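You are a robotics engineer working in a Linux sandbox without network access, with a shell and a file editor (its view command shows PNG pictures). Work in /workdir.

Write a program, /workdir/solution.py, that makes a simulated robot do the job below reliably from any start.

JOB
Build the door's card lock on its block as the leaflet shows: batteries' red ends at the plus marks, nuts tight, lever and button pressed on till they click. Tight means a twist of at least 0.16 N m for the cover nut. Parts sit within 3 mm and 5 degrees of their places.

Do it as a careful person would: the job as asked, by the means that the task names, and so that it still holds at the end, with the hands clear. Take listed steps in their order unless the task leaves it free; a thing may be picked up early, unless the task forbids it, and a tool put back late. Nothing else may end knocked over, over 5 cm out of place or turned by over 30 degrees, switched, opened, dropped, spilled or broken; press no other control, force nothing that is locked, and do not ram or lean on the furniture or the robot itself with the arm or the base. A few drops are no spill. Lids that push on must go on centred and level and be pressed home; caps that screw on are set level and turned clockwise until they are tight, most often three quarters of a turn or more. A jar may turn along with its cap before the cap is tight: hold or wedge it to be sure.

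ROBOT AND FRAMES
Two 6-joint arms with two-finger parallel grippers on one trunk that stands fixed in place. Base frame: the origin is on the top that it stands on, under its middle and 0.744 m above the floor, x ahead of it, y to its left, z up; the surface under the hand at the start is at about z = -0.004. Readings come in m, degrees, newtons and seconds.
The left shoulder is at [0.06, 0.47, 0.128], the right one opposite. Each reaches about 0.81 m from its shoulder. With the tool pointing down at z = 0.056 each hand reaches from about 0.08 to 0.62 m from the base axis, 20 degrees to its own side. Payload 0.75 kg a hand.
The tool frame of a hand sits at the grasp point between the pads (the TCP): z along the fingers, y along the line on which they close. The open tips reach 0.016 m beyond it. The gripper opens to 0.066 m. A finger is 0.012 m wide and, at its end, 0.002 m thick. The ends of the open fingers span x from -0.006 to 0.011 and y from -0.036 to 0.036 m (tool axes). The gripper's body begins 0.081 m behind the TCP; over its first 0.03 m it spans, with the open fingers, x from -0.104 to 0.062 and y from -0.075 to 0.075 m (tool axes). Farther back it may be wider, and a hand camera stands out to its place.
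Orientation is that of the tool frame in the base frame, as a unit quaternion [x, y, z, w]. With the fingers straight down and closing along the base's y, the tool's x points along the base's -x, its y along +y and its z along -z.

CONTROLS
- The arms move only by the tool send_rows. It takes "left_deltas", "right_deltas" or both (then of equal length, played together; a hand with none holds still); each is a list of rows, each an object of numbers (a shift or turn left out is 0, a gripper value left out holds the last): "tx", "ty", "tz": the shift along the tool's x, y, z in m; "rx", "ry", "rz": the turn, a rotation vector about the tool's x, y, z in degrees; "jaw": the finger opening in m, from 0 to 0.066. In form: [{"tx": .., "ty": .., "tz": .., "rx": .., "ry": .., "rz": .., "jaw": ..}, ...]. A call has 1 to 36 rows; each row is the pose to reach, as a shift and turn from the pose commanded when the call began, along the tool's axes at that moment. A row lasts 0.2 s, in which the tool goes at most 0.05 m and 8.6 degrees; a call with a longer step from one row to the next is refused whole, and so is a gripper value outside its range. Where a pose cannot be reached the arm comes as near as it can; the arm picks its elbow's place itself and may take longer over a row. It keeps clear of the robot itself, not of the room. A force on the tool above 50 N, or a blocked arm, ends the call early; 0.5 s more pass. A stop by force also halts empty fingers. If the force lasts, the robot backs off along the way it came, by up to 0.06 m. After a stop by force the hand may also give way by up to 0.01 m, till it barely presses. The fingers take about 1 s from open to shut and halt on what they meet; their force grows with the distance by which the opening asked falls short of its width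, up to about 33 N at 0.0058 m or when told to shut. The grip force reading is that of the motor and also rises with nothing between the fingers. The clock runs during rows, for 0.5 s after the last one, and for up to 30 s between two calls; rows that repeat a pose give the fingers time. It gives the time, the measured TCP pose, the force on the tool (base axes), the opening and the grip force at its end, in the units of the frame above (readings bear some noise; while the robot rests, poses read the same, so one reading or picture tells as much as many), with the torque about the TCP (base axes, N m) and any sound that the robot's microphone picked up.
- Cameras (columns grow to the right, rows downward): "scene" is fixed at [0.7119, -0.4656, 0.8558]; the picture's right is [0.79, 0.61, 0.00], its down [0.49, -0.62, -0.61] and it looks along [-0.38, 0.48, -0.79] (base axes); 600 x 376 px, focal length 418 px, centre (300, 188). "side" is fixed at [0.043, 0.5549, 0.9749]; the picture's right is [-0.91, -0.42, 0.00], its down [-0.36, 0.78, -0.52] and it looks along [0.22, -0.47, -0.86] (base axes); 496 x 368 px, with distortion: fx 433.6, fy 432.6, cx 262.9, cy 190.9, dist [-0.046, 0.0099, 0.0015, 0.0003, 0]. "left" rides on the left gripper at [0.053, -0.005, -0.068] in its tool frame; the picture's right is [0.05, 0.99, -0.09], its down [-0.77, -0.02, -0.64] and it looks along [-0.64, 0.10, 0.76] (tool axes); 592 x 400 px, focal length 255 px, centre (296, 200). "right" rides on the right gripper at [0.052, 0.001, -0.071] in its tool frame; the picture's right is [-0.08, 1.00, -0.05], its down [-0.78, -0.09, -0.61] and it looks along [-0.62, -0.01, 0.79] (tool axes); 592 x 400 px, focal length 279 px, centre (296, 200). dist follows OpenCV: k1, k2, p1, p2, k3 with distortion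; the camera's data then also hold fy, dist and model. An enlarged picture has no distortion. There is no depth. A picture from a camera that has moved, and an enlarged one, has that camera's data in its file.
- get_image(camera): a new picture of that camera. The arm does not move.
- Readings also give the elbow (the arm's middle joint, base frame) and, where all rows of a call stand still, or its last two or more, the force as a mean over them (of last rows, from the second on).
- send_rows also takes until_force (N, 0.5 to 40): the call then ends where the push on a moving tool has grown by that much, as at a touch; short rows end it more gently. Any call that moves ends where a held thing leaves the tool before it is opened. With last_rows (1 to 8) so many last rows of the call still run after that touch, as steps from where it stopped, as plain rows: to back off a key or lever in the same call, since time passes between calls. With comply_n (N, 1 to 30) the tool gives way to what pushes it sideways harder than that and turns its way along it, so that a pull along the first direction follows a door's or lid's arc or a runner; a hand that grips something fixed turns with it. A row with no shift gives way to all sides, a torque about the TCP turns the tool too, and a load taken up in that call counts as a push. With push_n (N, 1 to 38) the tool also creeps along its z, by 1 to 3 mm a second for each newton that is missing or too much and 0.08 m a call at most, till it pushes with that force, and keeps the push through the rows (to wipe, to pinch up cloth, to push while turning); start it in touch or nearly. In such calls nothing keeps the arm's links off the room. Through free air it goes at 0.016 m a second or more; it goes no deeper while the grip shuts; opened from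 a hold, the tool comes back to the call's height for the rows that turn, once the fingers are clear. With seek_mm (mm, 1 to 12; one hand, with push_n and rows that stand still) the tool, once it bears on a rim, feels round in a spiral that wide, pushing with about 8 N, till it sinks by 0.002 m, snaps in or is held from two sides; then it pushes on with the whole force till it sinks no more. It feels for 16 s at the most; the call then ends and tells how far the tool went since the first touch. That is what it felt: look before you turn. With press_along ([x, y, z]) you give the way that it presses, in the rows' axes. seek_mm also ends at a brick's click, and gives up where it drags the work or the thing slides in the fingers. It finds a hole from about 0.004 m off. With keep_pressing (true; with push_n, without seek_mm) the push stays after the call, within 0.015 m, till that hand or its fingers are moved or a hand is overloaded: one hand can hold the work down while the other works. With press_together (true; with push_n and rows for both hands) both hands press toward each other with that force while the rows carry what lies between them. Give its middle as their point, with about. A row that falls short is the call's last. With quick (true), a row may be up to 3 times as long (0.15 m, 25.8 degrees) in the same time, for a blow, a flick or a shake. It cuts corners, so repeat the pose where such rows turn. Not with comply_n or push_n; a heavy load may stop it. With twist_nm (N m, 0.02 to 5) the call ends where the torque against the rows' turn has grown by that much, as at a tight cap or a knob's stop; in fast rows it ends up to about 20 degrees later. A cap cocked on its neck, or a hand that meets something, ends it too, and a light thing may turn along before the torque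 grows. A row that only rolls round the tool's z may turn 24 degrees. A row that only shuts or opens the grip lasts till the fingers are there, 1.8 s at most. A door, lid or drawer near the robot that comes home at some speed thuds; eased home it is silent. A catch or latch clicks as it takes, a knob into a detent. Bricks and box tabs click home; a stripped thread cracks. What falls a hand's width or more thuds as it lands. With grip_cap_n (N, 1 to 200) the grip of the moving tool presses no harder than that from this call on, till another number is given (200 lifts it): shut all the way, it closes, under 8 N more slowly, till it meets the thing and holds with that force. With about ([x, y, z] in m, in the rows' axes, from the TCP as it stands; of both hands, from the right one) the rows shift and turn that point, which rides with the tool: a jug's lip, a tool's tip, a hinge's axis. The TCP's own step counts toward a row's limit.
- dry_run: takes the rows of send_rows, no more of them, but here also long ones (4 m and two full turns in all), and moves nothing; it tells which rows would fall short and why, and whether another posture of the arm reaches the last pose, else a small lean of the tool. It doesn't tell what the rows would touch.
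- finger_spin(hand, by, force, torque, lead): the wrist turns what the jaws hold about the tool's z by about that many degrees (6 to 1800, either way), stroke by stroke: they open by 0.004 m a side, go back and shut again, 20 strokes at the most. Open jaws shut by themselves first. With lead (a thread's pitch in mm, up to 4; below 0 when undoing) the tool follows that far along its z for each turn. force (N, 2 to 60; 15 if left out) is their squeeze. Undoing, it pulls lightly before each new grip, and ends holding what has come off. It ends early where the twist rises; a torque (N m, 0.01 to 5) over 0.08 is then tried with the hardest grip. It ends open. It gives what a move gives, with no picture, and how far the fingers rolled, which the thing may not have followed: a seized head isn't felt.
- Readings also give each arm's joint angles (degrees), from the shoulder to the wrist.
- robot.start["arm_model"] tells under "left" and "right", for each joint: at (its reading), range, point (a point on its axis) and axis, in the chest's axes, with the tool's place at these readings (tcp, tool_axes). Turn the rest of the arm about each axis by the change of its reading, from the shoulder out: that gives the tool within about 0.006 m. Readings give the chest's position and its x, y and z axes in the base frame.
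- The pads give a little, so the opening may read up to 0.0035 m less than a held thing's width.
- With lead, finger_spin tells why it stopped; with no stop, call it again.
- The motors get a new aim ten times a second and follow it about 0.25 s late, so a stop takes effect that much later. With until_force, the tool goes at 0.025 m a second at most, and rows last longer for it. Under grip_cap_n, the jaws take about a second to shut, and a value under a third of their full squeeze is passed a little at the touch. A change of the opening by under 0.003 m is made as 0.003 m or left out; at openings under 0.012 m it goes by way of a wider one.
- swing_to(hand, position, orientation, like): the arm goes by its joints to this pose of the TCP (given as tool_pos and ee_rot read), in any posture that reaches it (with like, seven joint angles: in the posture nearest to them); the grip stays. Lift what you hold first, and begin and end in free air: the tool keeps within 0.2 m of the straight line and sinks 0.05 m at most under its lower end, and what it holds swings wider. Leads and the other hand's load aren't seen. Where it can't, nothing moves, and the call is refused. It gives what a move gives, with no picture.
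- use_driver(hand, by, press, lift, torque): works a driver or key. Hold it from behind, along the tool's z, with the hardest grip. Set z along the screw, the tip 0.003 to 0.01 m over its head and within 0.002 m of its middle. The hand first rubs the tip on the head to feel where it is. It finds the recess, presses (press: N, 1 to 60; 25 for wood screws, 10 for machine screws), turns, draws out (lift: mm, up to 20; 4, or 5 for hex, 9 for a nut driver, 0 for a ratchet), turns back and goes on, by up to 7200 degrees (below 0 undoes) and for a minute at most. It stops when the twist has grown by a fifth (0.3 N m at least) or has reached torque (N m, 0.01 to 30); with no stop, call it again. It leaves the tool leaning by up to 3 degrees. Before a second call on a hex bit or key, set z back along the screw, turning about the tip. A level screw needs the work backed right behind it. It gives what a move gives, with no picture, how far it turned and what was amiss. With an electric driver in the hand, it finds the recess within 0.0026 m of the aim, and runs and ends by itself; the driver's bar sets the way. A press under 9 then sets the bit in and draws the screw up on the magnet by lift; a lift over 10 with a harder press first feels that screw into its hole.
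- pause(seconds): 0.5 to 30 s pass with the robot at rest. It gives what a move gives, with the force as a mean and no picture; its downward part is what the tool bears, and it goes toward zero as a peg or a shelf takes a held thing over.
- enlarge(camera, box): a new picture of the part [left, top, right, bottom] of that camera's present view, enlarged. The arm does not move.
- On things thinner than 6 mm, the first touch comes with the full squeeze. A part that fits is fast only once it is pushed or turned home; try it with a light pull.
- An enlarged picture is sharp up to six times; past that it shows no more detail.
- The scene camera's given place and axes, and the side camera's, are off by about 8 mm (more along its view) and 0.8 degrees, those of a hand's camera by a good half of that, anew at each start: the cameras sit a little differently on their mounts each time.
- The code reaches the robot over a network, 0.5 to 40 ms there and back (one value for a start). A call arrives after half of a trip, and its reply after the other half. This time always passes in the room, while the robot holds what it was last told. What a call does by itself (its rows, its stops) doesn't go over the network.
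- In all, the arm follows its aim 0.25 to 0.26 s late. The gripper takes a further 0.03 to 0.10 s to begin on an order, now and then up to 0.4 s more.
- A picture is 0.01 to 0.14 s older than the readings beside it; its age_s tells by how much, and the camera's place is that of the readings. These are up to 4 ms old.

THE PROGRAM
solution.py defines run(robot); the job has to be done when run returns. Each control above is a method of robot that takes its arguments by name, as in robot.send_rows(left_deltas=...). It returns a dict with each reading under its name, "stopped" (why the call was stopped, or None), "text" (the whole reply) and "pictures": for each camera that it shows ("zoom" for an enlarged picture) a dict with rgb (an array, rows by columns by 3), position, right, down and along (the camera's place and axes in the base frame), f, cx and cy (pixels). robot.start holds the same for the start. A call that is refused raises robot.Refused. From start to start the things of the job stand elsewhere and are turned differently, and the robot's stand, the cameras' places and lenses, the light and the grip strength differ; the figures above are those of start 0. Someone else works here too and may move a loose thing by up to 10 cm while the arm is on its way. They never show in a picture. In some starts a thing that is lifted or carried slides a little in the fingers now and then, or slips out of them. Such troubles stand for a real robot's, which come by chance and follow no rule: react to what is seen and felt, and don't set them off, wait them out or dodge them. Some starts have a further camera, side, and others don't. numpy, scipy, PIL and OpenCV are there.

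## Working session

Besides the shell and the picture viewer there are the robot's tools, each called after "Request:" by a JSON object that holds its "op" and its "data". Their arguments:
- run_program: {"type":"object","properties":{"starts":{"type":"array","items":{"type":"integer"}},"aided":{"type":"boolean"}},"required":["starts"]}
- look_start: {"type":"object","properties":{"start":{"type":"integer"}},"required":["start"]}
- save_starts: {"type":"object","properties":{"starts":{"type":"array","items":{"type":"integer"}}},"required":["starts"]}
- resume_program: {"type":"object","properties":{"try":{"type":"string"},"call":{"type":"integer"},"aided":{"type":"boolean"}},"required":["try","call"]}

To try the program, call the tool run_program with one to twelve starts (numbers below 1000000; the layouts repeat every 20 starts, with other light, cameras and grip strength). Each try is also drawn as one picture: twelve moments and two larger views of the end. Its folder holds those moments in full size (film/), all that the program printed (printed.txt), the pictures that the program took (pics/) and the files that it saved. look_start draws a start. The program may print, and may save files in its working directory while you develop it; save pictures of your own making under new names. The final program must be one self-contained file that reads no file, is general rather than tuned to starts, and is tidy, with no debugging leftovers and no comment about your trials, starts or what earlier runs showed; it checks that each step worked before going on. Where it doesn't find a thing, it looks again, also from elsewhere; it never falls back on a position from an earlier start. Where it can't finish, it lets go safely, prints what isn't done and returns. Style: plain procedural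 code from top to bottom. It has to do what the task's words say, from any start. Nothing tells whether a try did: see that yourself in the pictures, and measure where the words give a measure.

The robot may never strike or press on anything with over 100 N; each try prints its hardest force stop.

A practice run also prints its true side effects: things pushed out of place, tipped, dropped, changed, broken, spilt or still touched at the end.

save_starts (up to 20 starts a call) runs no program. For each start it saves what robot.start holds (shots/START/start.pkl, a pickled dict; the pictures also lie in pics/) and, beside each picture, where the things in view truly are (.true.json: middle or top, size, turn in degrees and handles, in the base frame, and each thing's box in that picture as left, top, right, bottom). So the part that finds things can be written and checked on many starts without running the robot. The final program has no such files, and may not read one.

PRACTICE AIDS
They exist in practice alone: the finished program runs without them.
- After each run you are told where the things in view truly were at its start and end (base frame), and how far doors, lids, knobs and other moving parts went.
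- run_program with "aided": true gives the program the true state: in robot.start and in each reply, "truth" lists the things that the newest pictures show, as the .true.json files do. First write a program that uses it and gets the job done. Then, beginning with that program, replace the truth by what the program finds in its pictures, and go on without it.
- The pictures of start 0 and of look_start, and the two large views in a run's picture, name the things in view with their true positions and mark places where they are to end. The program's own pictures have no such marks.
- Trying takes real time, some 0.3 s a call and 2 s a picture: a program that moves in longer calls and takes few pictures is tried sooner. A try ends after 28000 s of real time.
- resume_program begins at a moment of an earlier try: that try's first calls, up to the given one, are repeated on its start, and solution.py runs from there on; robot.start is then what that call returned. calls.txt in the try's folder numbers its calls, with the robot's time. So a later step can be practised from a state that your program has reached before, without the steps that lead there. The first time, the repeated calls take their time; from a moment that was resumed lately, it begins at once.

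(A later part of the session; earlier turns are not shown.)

View /workdir/v/a.png

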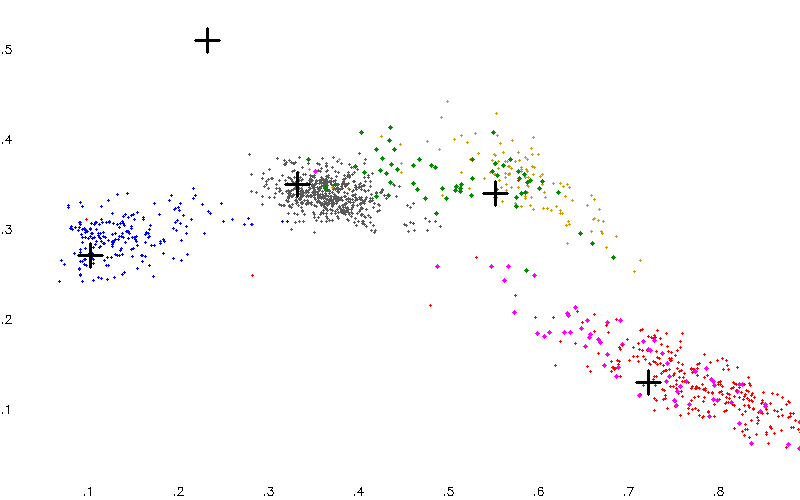

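```bash
cd /workdir && cat src/i_work.py src/j_start.py
```

```text
# ---------------------------------------------------------------- taking and putting parts

def lose(item, pose):
    item['pose'], item['step'], item['last seen'] = None, None, middle_of(item['kind'], pose)


def take_hold(work, item, goal):
    """Grips a part with the hand and hold that suit its goal.  Gives that arm, and where it is to put the part."""
    kind = item['kind']
    for _ in range(4):
        before, plan = item['pose'], plan_move(work, item, goal)
        if plan:
            arm, grip, hold, stop = plan
            take_turn(work, arm)
            arm['jaw'] = approach(arm, before @ hold, grip['width'], obstacles(work, [item]))[1]
            work['holds'].append(before @ hold)
            travel(work, arm, lifted(before @ hold, PICK_RISE))
        else:
            arm = work['arms']['left' if before[1, 3] > 0 else 'right']
            look_from_elsewhere(work, arm, middle_of(kind, before))
        score = measure(work, arm, item)
        if not score:
            lose(item, before)
            raise Trouble(f'the {kind} is not where it was')
        if plan and close_to(before @ hold, item['pose'] @ hold, 10 * MM, 8):
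            break
    else:
        raise Trouble(f'no hand can take the {kind} as it lies')
    top = carry(item['pose'], body_of(item)['points'])[:, 2].max() - carry(item['pose'] @ hold, (0, 0, FINGER_TIP))[2]
    glide(arm, lifted(item['pose'] @ hold, top + 8 * MM))
    before = item['pose']
    if not measure(work, arm, item, score) or np.linalg.norm(gap(before @ hold, item['pose'] @ hold)[:3]) > 4 * MM:
        raise Trouble(f'the {kind} has moved')
    settle(arm, item['pose'] @ hold, 1.0 * MM, 0.006)
    set_jaw(arm, 0, FULL_GRIP if stop is goal or 'weight' in PARTS[kind] else LIGHT_GRIP)
    in_hand, pinch = inverse(tool_at(arm)) @ item['pose'], carry(inverse(hold), grip['at'])
    in_hand = shift(0, -carry(in_hand, grip['at'])[1], 0) @ in_hand
    arm['held'] = {'item': item, 'pose': in_hand, 'pinch': pinch, 'width': grip['width']}
    check_grip(arm)
    return arm, stop


def held_down(arm):
    return arm['force'][2] < -14 - arm['load']


def lift_off(work, arm):
    """Lifts the part that was just gripped, unless it is caught.  The spindle is first turned square with the hole of its stand."""
    item, careful = arm['held']['item'], 12 * MM
    if np.linalg.norm(carry(inverse(work['board']), item['pose'][:3, 3])[:2] / MM - SPINDLE_STAND) < 12:
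        item['pose'] = nearest_turn(item['kind'], frame(work['board'][:3, :3], item['pose'][:3, 3]), item['pose'])
        glide(arm, item['pose'] @ inverse(arm['held']['pose']), free=False)
        careful = 24 * MM
    start, arm['load'] = tool_at(arm), PARTS[item['kind']].get('weight', 0)
    for height, pace in ((careful, 0.005), (PICK_RISE, 0.012)):
        if glide(arm, lifted(start, height), pace, free=height > careful)['stopped'] or held_down(arm):
            glide(arm, start, 0.005, free=False)
            raise Trouble(f"the {item['kind']} is caught")
    measure_held(arm, held_picture(arm))


def check_grip(arm):
    if not -4.5 * MM < arm['opening'] - arm['held']['width'] < 2.5 * MM:
        raise Trouble(f"the {arm['held']['item']['kind']} is not in the fingers as it should be")


def held_picture(arm, also=()):
    """A picture of the part in the fingers, and of some further points."""
    points = carry(tool_at(arm) @ arm['held']['pose'], body_of(arm['held']['item'])['points'])
    return snap(arm, np.vstack([around(points, 8 * MM), *also]))


def measure_held(arm, picture):
    """Updates the pose of the part in the fingers from a picture.  That it has swung or slid is believed only where that fits clearly better."""
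    check_grip(arm)
    held, eye, screens = arm['held'], inverse(arm['mount']), [finger_screen(arm)]
    body, expected = body_of(held['item']), eye @ held['pose']
    closing, pinch = eye[:3, 1], carry(eye, held['pinch']) - expected[:3, 3]
    seen, share, _ = fit([picture], body, expected, screens, 2.2 * MM + 0.02 * body['radius'], stiffness(0.7, 0.5, 0.8, 1.2, closing, pinch))
    for slide, count in ((0.7, 8), (7, 16)):
        other = fit_widely(picture, body, expected, screens, 4 * MM, stiffness(slide, 0.6, 12, 1.5, closing, pinch), count)
        seen, share = other if other[1] > 1.1 * share + 0.02 else (seen, share)
    if share < 0.5 * SURE[held['item']['kind']]:
        raise Trouble(f"the {held['item']['kind']} can't be made out in the fingers")
    held['pose'] = arm['mount'] @ seen


def lock_shape(work):
    """The block with the parts that are on it so far, in the block's frame."""
    back = inverse(work['block'])
    return joined([(BLOCK, np.eye(4))] + [(body_of(item), back @ item['pose']) for item in work['items'] if item['step']])


def measure_lock(work, arm, picture, spread, loose=None):
    """Trims the arm's reckoning, which may be off by about spread (mm), so that it agrees with a picture of the lock.

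    The held part or a loose one may hide some of it.  Says whether the lock was made out."""
    screens, lock, camera = [finger_screen(arm)], lock_shape(work), camera_at(arm)
    if arm['held']:
        screens.append((body_of(arm['held']['item']), inverse(arm['mount']) @ arm['held']['pose'], 1.5 * MM))
    if loose:
        screens.append((body_of(loose), inverse(camera) @ loose['pose'], 1.5 * MM))
    expected, tool = inverse(camera) @ work['block'], inverse(arm['mount'])[:3, 3]
    prior = stiffness(spread, spread, 0.2 * spread, 0.15 * spread, camera[2, :3], tool - expected[:3, 3])
    seen, share, _ = fit([picture], lock, expected, screens, (1 + spread) * MM, prior)
    if spread > 1:
        below = expected @ shift(carry(inverse(expected), tool) * (1, 1, 0))
        turned = [below @ turn(EZ, yaw) @ inverse(below) @ expected for yaw in np.arange(-6, 7, 1.5)]
        pushed = [fit([picture], lock, pose, screens, 2.5 * MM, prior) for _, pose in search(picture, lock, turned, below, 20 * MM, MM, screens)]
        seen, share, _ = max([(seen, share, 0.07), *((pose, part, 0) for pose, part, _ in pushed)], key=lambda f: f[1] + f[2])
    if share > 0.3:
        arm['trim'] = work['block'] @ inverse(seen) @ inverse(camera) @ arm['trim']
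    return share > 0.3


def follow_block(work, arm):
    """Where the trim is too large to be the arm's error, takes it that the block has been pushed."""
    back, here = inverse(arm['trim']), tool_at(arm)[:3, 3]
    push = shift((carry(back, here) - here) * (1, 1, 0) + here) @ turn(EZ, heading(back[:3, 0])) @ shift(-here)
    if np.linalg.norm(carry(push, here) - here) > 3 * MM or abs(heading(push[:3, 0])) > 1:
        work['block'], arm['trim'] = push @ work['block'], push @ arm['trim']
        for item in work['items']:
            if item['step']:
                item['pose'] = push @ item['pose']


def goal_of(work, step):
    """Where a step's part belongs, given how the part that carries it has come to sit."""
    pose = work['block'] @ step['seat']
    for item in work['items']:
        if item['step'] and item['kind'] == step.get('on'):
            meant = work['block'] @ item['step']['seat']
            pose = nearest_turn(item['kind'], item['pose'], meant) @ inverse(meant) @ pose
    return dict(step, pose=pose)


def let_go(arm, height):
    """Opens the fingers a little, or more if one catches, and takes the hand up."""
    held = arm['held']
    held['item']['pose'], arm['held'], arm['load'] = tool_at(arm) @ held['pose'], None, 0
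    for wider in (0, 10 * MM, 20 * MM):
        set_jaw(arm, held['width'] + PARTS[held['item']['kind']].get('release gap', RELEASE_GAP) + wider)
        start = tool_at(arm)
        glide(arm, lifted(start, 14 * MM), 0.005, free=False)
        if arm['force'][2] > -8 or gap(start, tool_at(arm))[2] > 5 * MM:
            break
        glide(arm, start, 0.005, free=False)
    else:
        raise Trouble(f"the fingers won't come off the {held['item']['kind']}")
    glide(arm, lifted(start, height), 0.008)


def seat_for_held(work, arm, goal):
    """The pose in which to put down the held part, or None.  The fingers may come a little nearer to things than was planned."""
    held = arm['held']
    return best_seat(work, arm, held['item'], goal, inverse(held['pose']) @ shift(0, 0, -2 * MM), held['width'] - 2 * MM)[1]


def clings(arm, held):
    """Whether a part that was held and let go is seen to hang on one of the pads."""
    kind, body, eye, screens = held['item']['kind'], body_of(held['item']), inverse(arm['mount']), [finger_screen(arm)]
    picture = snap(arm, around(carry(tool_at(arm) @ held['pose'], body['points']), 12 * MM))
    poses = [eye @ shift(0, side * (arm['opening'] - held['width']) / 2, 0) @ held['pose'] for side in (1, -1)]
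    fits = [fit([picture], body, pose, screens, 2.5 * MM, stiffness(1.5, 1.5, 5, 5))[0] for pose in poses]
    return max(support(picture, body, pose, screens) for pose in fits) > 0.8 * SURE[kind]


def put_down(work, arm, stop):
    """Stands the held part on a free spot.  One that clings to a pad is wiped off against the ground."""
    held, seat = arm['held'], seat_for_held(work, arm, stop)
    if seat is None:
        raise Trouble(f"the {held['item']['kind']} can't be put down as it is held")
    travel(work, arm, lifted(seat @ inverse(held['pose']), stop['hover']))
    with contextlib.suppress(Trouble):
        measure_held(arm, held_picture(arm))
    glide(arm, lifted(seat @ inverse(held['pose']), 6 * MM))
    glide(arm, lifted(seat @ inverse(held['pose']), -1.5 * MM), 0.003, free=False)
    relax(arm)
    item, down = held['item'], tool_at(arm)
    let_go(arm, 16 * MM)
    item['pose'] = rested(work, item['kind'], seat @ lean(EZ, stop['pose'][:3, 2] @ seat[:3, :3]))
    for _ in range(5):
        if not clings(arm, held):
            break
        glide(arm, lifted(down, -3 * MM), 0.004, free=False)
        set_jaw(arm, arm['jaw'] + 3 * MM)
        glide(arm, lifted(down, 16 * MM), 0.005, free=False)
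    glide(arm, lifted(down, PICK_RISE), 0.008)


def over_seat(arm, seat, height):
    """The tool's pose that has the held part at a height over its seat."""
    pose = arm['held']['pose']
    if PARTS[arm['held']['item']['kind']]['period'] == 0:
        pose = nearest_turn(arm['held']['item']['kind'], pose, inverse(tool_at(arm)) @ seat)
    return seat @ shift(0, 0, height) @ inverse(pose)


def offset_from(arm, seat):
    """Where the held part's foot is in its seat's frame."""
    return (inverse(seat) @ tool_at(arm) @ arm['held']['pose'])[:3, 3]


def look_at_seat(work, arm, seat, spread):
    picture = held_picture(arm, [around(seat[:3, 3], 35 * MM)])
    measure_held(arm, picture)
    return measure_lock(work, arm, picture, spread)


def come_over(work, arm, goal, seat):
    """Takes the held part over its seat, with the arm's reckoning trimmed there or, if the part hides the lock, beside it."""
    for aside in (0, 50, 80)[goal.get('first_view', 0):]:
        travel(work, arm, shift(goal['hover'] * EZ - aside * MM * work['block'][:3, 1]) @ seat @ inverse(arm['held']['pose']))
        if look_at_seat(work, arm, seat, 3):
            if aside:
                glide(arm, over_seat(arm, seat, goal['hover']))
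            return
    raise Trouble("the lock can't be made out")


def enter(work, arm, seat, entry, above, bite, play):
    """Lines the held part up by eye from above the height at which it meets a pin or hole, and lowers it past that height.

    Where it sits up, it is tried again, and then a little to each side."""
    closing = tool_at(arm)[:3, 1]
    for along, across in ((0, 0), (0, 0), (1, 0), (-1, 0), (0, 1), (0, -1), (2, 0), (-2, 0)):
        aim = shift(play * (along * np.cross(closing, EZ) + across * closing)) @ seat
        glide(arm, over_seat(arm, aim, entry + above))
        look_at_seat(work, arm, seat, 0.6)
        for height in (0.6 * above, 0.3 * above):
            glide(arm, over_seat(arm, aim, entry + height), 0.004)
        glide(arm, over_seat(arm, aim, entry - bite - 3.5 * MM), 0.003, free=False)
        check_grip(arm)
        if offset_from(arm, seat)[2] < entry - bite:
            return
    raise Trouble(f"the {arm['held']['item']['kind']} won't go into its place")


def insert(work, arm, goal):
    """Brings the held part over its place and lowers it till it sits.  Gives the pose that it is to have.

    What goes on the spindle meets it as that stands, and is then turned square with the block."""
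    held, leaning, play, arm['clicked'] = arm['held'], seat_for_held(work, arm, goal), goal.get('play', 0.9 * MM), False
    if leaning is None:
        raise Trouble(f"the {goal['kind']} can't be put in as it is held")
    seat = squared(goal['kind'], leaning)
    held['pose'] = held['pose'] @ inverse(leaning) @ seat
    come_over(work, arm, goal, seat)
    enter(work, arm, seat, goal['entry'], 8 * MM, goal.get('bite', 3.5 * MM), play)
    if 'then' in goal:
        enter(work, arm, seat, goal['then'], 4 * MM, 9 * MM, play)
    if goal.get('on') == 'spindle':
        seat = frame(nearest_turn(goal['kind'], work['block'] @ goal['seat'], seat)[:3, :3], seat[:3, 3])
    if goal['forces']:
        home = over_seat(arm, seat, max(work['block'][2, 3] + goal.get('lowest', -1) - tip_height(over_seat(arm, seat, 0)), 0))
        if gap(home, tool_at(arm))[2] > 0 or 'lowest' not in goal:
            glide(arm, home, 0.006, free=False)
            bear_down(arm, home, goal['forces'], -4 * MM if goal.get('clicks') else 1.2 * MM)
    return seat


def bear_down(arm, goal, forces, within):
    """Presses harder and harder, till something clicks or the tool is within so much of a pose's height, and eases off."""
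    def push(force):
        return press(arm, shift(0, 0, min(gap(goal, tool_at(arm))[2], 0)) @ goal, force + arm['load'])['stopped']

    for force in forces:
        if push(force) or arm['clicked'] or np.linalg.norm(arm['force']) > 39 or gap(goal, tool_at(arm))[2] < within:
            break
    if arm['clicked']:
        send(arm, [{'tz': 0}] * 15)
        push(2.5 - arm['load'])
    else:
        relax(arm)


def tamp(work, arm, item, within):
    """Presses a part that is on the lock home with the nearly shut fingertips."""
    top, options = PARTS[item['kind']]['top'], []
    things = obstacles(work, [other for other in work['items'] if other['kind'] in (item['kind'], 'holder')])
    spot = np.r_[carry(item['pose'], top['at'])[:2], carry(work['block'] @ item['step']['seat'], top['at'])[2]]
    for yaw in top['yaws']:
        for tilt in range(-24, 25, 8):
            goal = shift(spot) @ turn(EZ, heading(item['pose'][:3, 0]) + yaw) @ turn(EY, tilt) @ DOWN
            goal = goal @ shift(5 * MM * np.sign(tilt) - PAD_MIDDLE, 0, -FINGER_TIP)
            effort = strain(arm, goal, 35 * MM) + np.abs(joints_for(arm, goal) - arm['q']).max() / 200
            options.append((effort, functools.partial(squeeze, arm, goal, 3 * MM, things), goal))
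    goal = cheapest(options)[1]
    if goal is None:
        raise Trouble(f"the {item['kind']} can't be pressed")
    set_jaw(arm, 3 * MM)
    travel(work, arm, shift(0, 0, 25 * MM) @ goal)
    measure_lock(work, arm, snap(arm, around(item['pose'][:3, 3], 60 * MM)), 2)
    settle(arm, shift(0, 0, 12 * MM) @ goal, 1.2 * MM)
    glide(arm, shift(0, 0, 1 * MM) @ goal, 0.004, free=False)
    bear_down(arm, goal, (8, 16, 23, 29, 34, 38), within)
    glide(arm, shift(0, 0, 12 * MM) @ goal, 0.005, free=False)
    arm['jaw'] = OPEN
    glide(arm, lifted(goal, 35 * MM))


def stroke(arm, centre, free_run, twist, running):
    """Grips a nut and turns it about its axis, as far as the wrist goes or till it is tight.  Gives the most twist that it took.

    The steps shorten as the degrees of free run are used up and as the twist grows.  running collects the readings while it runs easily."""
    set_jaw(arm, 0)
    start, end = shift(-centre) @ tool_at(arm), 161 - arm['sense'] * arm['q'][5]
    turned, most = 0, 0
    while turned < end - 2 and most < TWIST_AIM and arm['opening'] > 15 * MM:
        by = np.clip((free_run - turned) / 9, 18, 165) if max(twist, most) < 0.06 else max((TWIST_AIM - twist) / 0.016, 3)
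        angles = ramp(turned, min(turned + by, end), 7)
        poses = [shift(centre - EZ * NUT_PITCH * a / 360) @ turn(EZ, -a) @ start for a in angles]
        if follow(arm, [joints_for(arm, pose) for pose in poses], free=False)['stopped']:
            break
        turned, twist = angles[-1], twist_on(arm, 0) - np.median(running)
        if twist > 0.06:
            twist = twist_on(arm, 3) - np.median(running)
        if twist > 0.08:
            most, end = max(most, twist), min(end, turned + 60)
        else:
            running.append(twist_on(arm, 0))
    return most


def reach_back(work, arm, item):
    """Opens the fingers from a nut, winds the wrist back and sets them round the nut where it is now seen."""
    grip = PARTS['nut']['grips'][0]
    set_jaw(arm, grip['width'] + 18 * MM)
    if arm['lost']:
        regain_track(arm)
    roll(arm, -165 - arm['sense'] * arm['q'][5])
    camera = camera_at(arm)
    picture = snap(arm, around(middle_of('nut', item['pose']), 25 * MM))
    seen, share, _ = max((fit([picture], body_of(item), inverse(camera) @ item['pose'] @ turn(EZ, by), [finger_screen(arm)], 3 * MM,
                              stiffness(3, 1, 10, 0.3, camera[2, :3])) for by in (0, *PARTS['nut']['twins'])), key=lambda f: f[1])
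    if share < 0.35:
        raise Trouble('the nut is not on its stud')
    item['pose'] = frame(item['pose'][:3, :3], (camera @ seen)[:3, 3])
    hold = hold_pose(grip, heading(-tool_at(arm)[:3, 0]), 0)
    settle(arm, shift(item['pose'][:3, 3] + 1 * MM * EZ) @ hold, 1.0 * MM)
    relax(arm)


def tighten(work, arm, seat):
    """Screws the held nut down its stud till it is tight, at first under a light push, and takes the hand off it."""
    item, in_hand, running, twists = arm['held']['item'], arm['held']['pose'], [0.04, 0.05], [0]
    item['pose'], arm['held'], arm['load'] = seat @ shift(offset_from(arm, seat)), None, -3
    for _ in range(15):
        height = item['pose'][2, 3] - seat[2, 3]
        twists.append(stroke(arm, item['pose'][:3, 3], height / NUT_PITCH * 360, twists[-1], running))
        if arm['load']:
            item['pose'], arm['load'] = frame(seat[:3, :3], (tool_at(arm) @ in_hand)[:3, 3]), 0
            relax(arm)
        else:
            item['pose'] = shift(0, 0, -np.clip(height, 0, 0.8 * NUT_PITCH)) @ item['pose']
        if twists[-1] >= TWIST_AIM or sum(twist > TWIST_LEAST for twist in twists) == 3:
            set_jaw(arm, OPEN)
            glide(arm, lifted(tool_at(arm), 40 * MM), 0.008, free=False)
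            return
        reach_back(work, arm, item)
    raise Trouble("the nut won't get tight")


def measure_seated(work, arm, item, seat, droops):
    """Looks at a part that was put into the lock at a seat (block frame).  Gives a score for the sighting, and its pose in that frame."""
    body = body_of(item)
    picture = snap(arm, around(carry(work['block'] @ seat, body['points']), 25 * MM))
    item['pose'] = work['block'] @ seat
    measure_lock(work, arm, picture, 1.5, item)
    follow_block(work, arm)
    camera, seat = camera_at(arm), work['block'] @ seat
    screens, eye, up = screens_for(work, arm, seat[:3, 3], [item]), inverse(camera), camera[2, :3]
    home = fit([picture], body, eye @ seat, screens, 2 * MM, stiffness(0.6, 0.4, 4, 0.7, up))[:2]
    amiss = [shift(0, 0, z * MM) for z in (2, 6, 10)] + [turn(EX, by) for by in droops]
    other = max((fit_widely(picture, body, eye @ seat @ off, screens, 2 * MM, stiffness(1.2, 3, 6, 4, up)) for off in amiss), key=lambda f: f[1])
    seen = other[0] if other[1] > 1.12 * home[1] + 0.03 else home[0]
    return likeness(picture, item['kind'], seen, screens), squared(item['kind'], inverse(work['block']) @ camera @ seen)


def check_seated(work, arm, item, step, seat):
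    """Books a part as fitted if it is seen to sit at a seat (block frame), at the latest from another side.  Gives how high over that it is."""
    kind, item['step'], best = item['kind'], None, (0, seat)
    slack, enough = 2.5 if 'top' in PARTS[kind] else 1, SURE[kind] * (0.3 if step.get('faint') else 0.5)
    for again in (False, True):
        if again:
            look_from_elsewhere(work, arm, middle_of(kind, work['block'] @ seat))
        score, pose = measure_seated(work, arm, item, seat, step.get('droops', ()))
        off = gap(seat, nearest_turn(kind, pose, seat))
        sits = np.linalg.norm(off[:3] / (1, 1, slack)) < 2.6 * MM * slack ** 0.5 and np.linalg.norm(off[3:]) < np.radians(4.5 * slack)
        if sits and score > max(enough, 0.6 * best[0]):
            item['pose'], item['step'] = work['block'] @ shift(0, 0, -off[2]) @ pose, step
            return off[2] + np.linalg.norm(off[3:5]) * 10 * MM
        best = max(best, (score, pose), key=lambda sighting: sighting[0])
    item['pose'] = work['block'] @ best[1]
    if best[0] < enough:
        lose(item, item['pose'])
    raise Trouble(f'the {kind} does not sit as it should')


def next_part(work, step, goal):
    """The part to use for a step: the one that it was begun with, or else the handiest loose one, from the right.  Lost ones are sought."""
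    items = [item for item in work['items'] if item['kind'] == step['kind'] and (item['step'] is None or item['step'] is step)]
    lost = next((item for item in items if item['pose'] is None), None)
    if lost:
        find_parts(work, lost['last seen'])
    items = [item for item in items if item['pose'] is not None]
    if not items:
        raise Trouble(f"no {step['kind']} was found")
    return min(items, key=lambda item: (np.linalg.norm(gap(item['pose'], goal['pose'])[:3]) > 40 * MM,
                                        best_move(work, item, holds_on(work, item, item['pose']), goal)[0] > 9, item['pose'][1, 3]))


def bring(work, item, goal):
    """Takes a part to its goal, by way of free spots if need be, and keeps hold of it.  Gives the arm and the part's due pose."""
    for _ in range(5):
        arm, stop = take_hold(work, item, goal)
        if item['kind'] == 'nut' and np.linalg.norm(item['pose'][:3, 3] - goal['pose'][:3, 3]) < 7 * MM:
            return arm, goal['pose']
        lift_off(work, arm)
        if stop is goal:
            return arm, insert(work, arm, goal)
        put_down(work, arm, stop)
    raise Trouble(f"the {item['kind']} can't be brought to its place")


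def do_step(work, step):
    """Fits one part, and makes sure that it sits."""
    goal = goal_of(work, step)
    item = next_part(work, step, goal)
    item['step'] = None
    arm, seat = bring(work, item, goal)
    if step['kind'] == 'nut':
        tighten(work, arm, seat)
    else:
        let_go(arm, max(goal['hover'], 40 * MM))
    seat = inverse(work['block']) @ seat
    for presses in range(4):
        height = check_seated(work, arm, item, step, seat)
        if arm['clicked'] if step.get('clicks') else step['kind'] != 'battery' or presses and height < 1.8 * MM:
            return
        tamp(work, arm, item, -5 * MM if step.get('clicks') or presses else 0.5 * MM)
    raise Trouble(f"the {item['kind']} won't go home")


def clear_hand(work, arm):
    """After trouble, stands what the hand still holds on a free spot, unless it is caught, and takes the hand up."""
    held = arm['held']
    if held:
        set_jaw(arm, 0)
    start = tool_at(arm)
    if held and arm['opening'] > 4 * MM and (start @ held['pose'])[2, 3] > held['item']['pose'][2, 3] + 6 * MM:
        rise(arm, 45 * MM)
        for spot in () if held_down(arm) else free_spots(work, held['item']) + [held['item']['pose']]:
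            stop = {'pose': spot, 'hover': 30 * MM}
            if seat_for_held(work, arm, stop) is not None:
                return put_down(work, arm, stop)
        glide(arm, start, 0.005, free=False)
    if held:
        lose(held['item'], tool_at(arm) @ held['pose'])
        arm['held'], arm['load'] = None, 0
    if tool_at(arm)[2, 3] < work['block'][2, 3] + 0.09:
        set_jaw(arm, arm['opening'] + (10 * MM if arm['jaw'] < arm['opening'] - 2 * MM else 0))
        rise(arm, 45 * MM)

# ---------------------------------------------------------------- getting to know the arms and the block

def study_block(work, arm):
    """Looks at the block from several sides, to find it and the errors in this arm's readings."""
    side, count = arm['side'], 0
    for x, yaw, tilt, roll, far in ((60, -10, -10, 0, 0.29), (60, -70, -20, 0, 0.26), (100, -120, -5, 10, 0.24), (80, -30, -30, -15, 0.24),
                                    (90, 30, 0, -15, 0.24), (70, -40, 0, -20, 0.21), (110, 150, 25, 0, 0.22), (110, -170, 20, 15, 0.22)):
        q = joints_for(arm, view_pose(arm, carry(work['block'], (-side * x * MM, 0, 0)), yaw * side, tilt, roll * side, far))
        if joint_room(q) < 0:
            continue
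        follow(arm, sweep(arm, arm['q'], q))
        known = bool(work['views'])
        seen, share, _ = find_block(arm, snap(arm), work['block'], 0.04 if known else 0.13, range(-8, 9, 2) if known else range(-21, 22, 3))
        if share > 0.42:
            if not known:
                pose = camera_at(arm) @ seen
                work['block'] = shift(pose[:3, 3]) @ turn(EZ, heading(pose[:3, 0]))
            work['views'].append((arm, arm['q'], seen))
            calibrate_arms(work)
            count += 1
    arm['parked'] = False
    if count < 2:
        raise Trouble('the block was not found')


def get_ready(work):
    """Finds each hand camera's true place, the errors of the arms and the block."""
    for arm in work['arms'].values():
        follow(arm, sweep(arm, arm['q'], joints_for(arm, parking_pose(arm))))
        find_mount(arm)
    for arm in work['arms'].values():
        study_block(work, arm)
        work['board'] = work['block']
        park(work, arm)


# ---------------------------------------------------------------- the job

ATTEMPTS = 8


def clear_hands(work):
    for arm in work['arms'].values():
        for _ in range(3):
            with contextlib.suppress(Trouble):
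                clear_hand(work, arm)
                break


def see_through(work, step):
    """Does a step, beginning it afresh after each trouble, and then rather with another hold."""
    for attempts_left in range(ATTEMPTS, 0, -1):
        work['holds'] = []
        try:
            return do_step(work, step)
        except Trouble as trouble:
            if attempts_left == 1:
                raise
            print(f'Once more: {trouble}.')
            work['failed holds'] += work['holds'][-1:]
            clear_hands(work)


def run(robot):
    about = shift(0.4, 0.03, 0.052) @ turn(EZ, -90)
    work = {'arms': {name: new_arm(robot, name) for name in ('left', 'right')}, 'views': [], 'failed holds': [], 'block': about, 'board': about,
            'items': [{'kind': step['kind'], 'pose': None, 'step': None, 'last seen': None} for step in STEPS]}
    to_do = list(STEPS)
    try:
        get_ready(work)
        find_parts(work)
        while to_do:
            see_through(work, to_do[0])
            to_do.pop(0)
        print('The lock is built.')
    except Trouble as trouble:
        print(f"Stopped because {trouble}.  Not fitted: {', '.join(step['kind'] for step in to_do)}.")
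        clear_hands(work)
    for arm in work['arms'].values():
        with contextlib.suppress(Trouble):
            park(work, arm)
```

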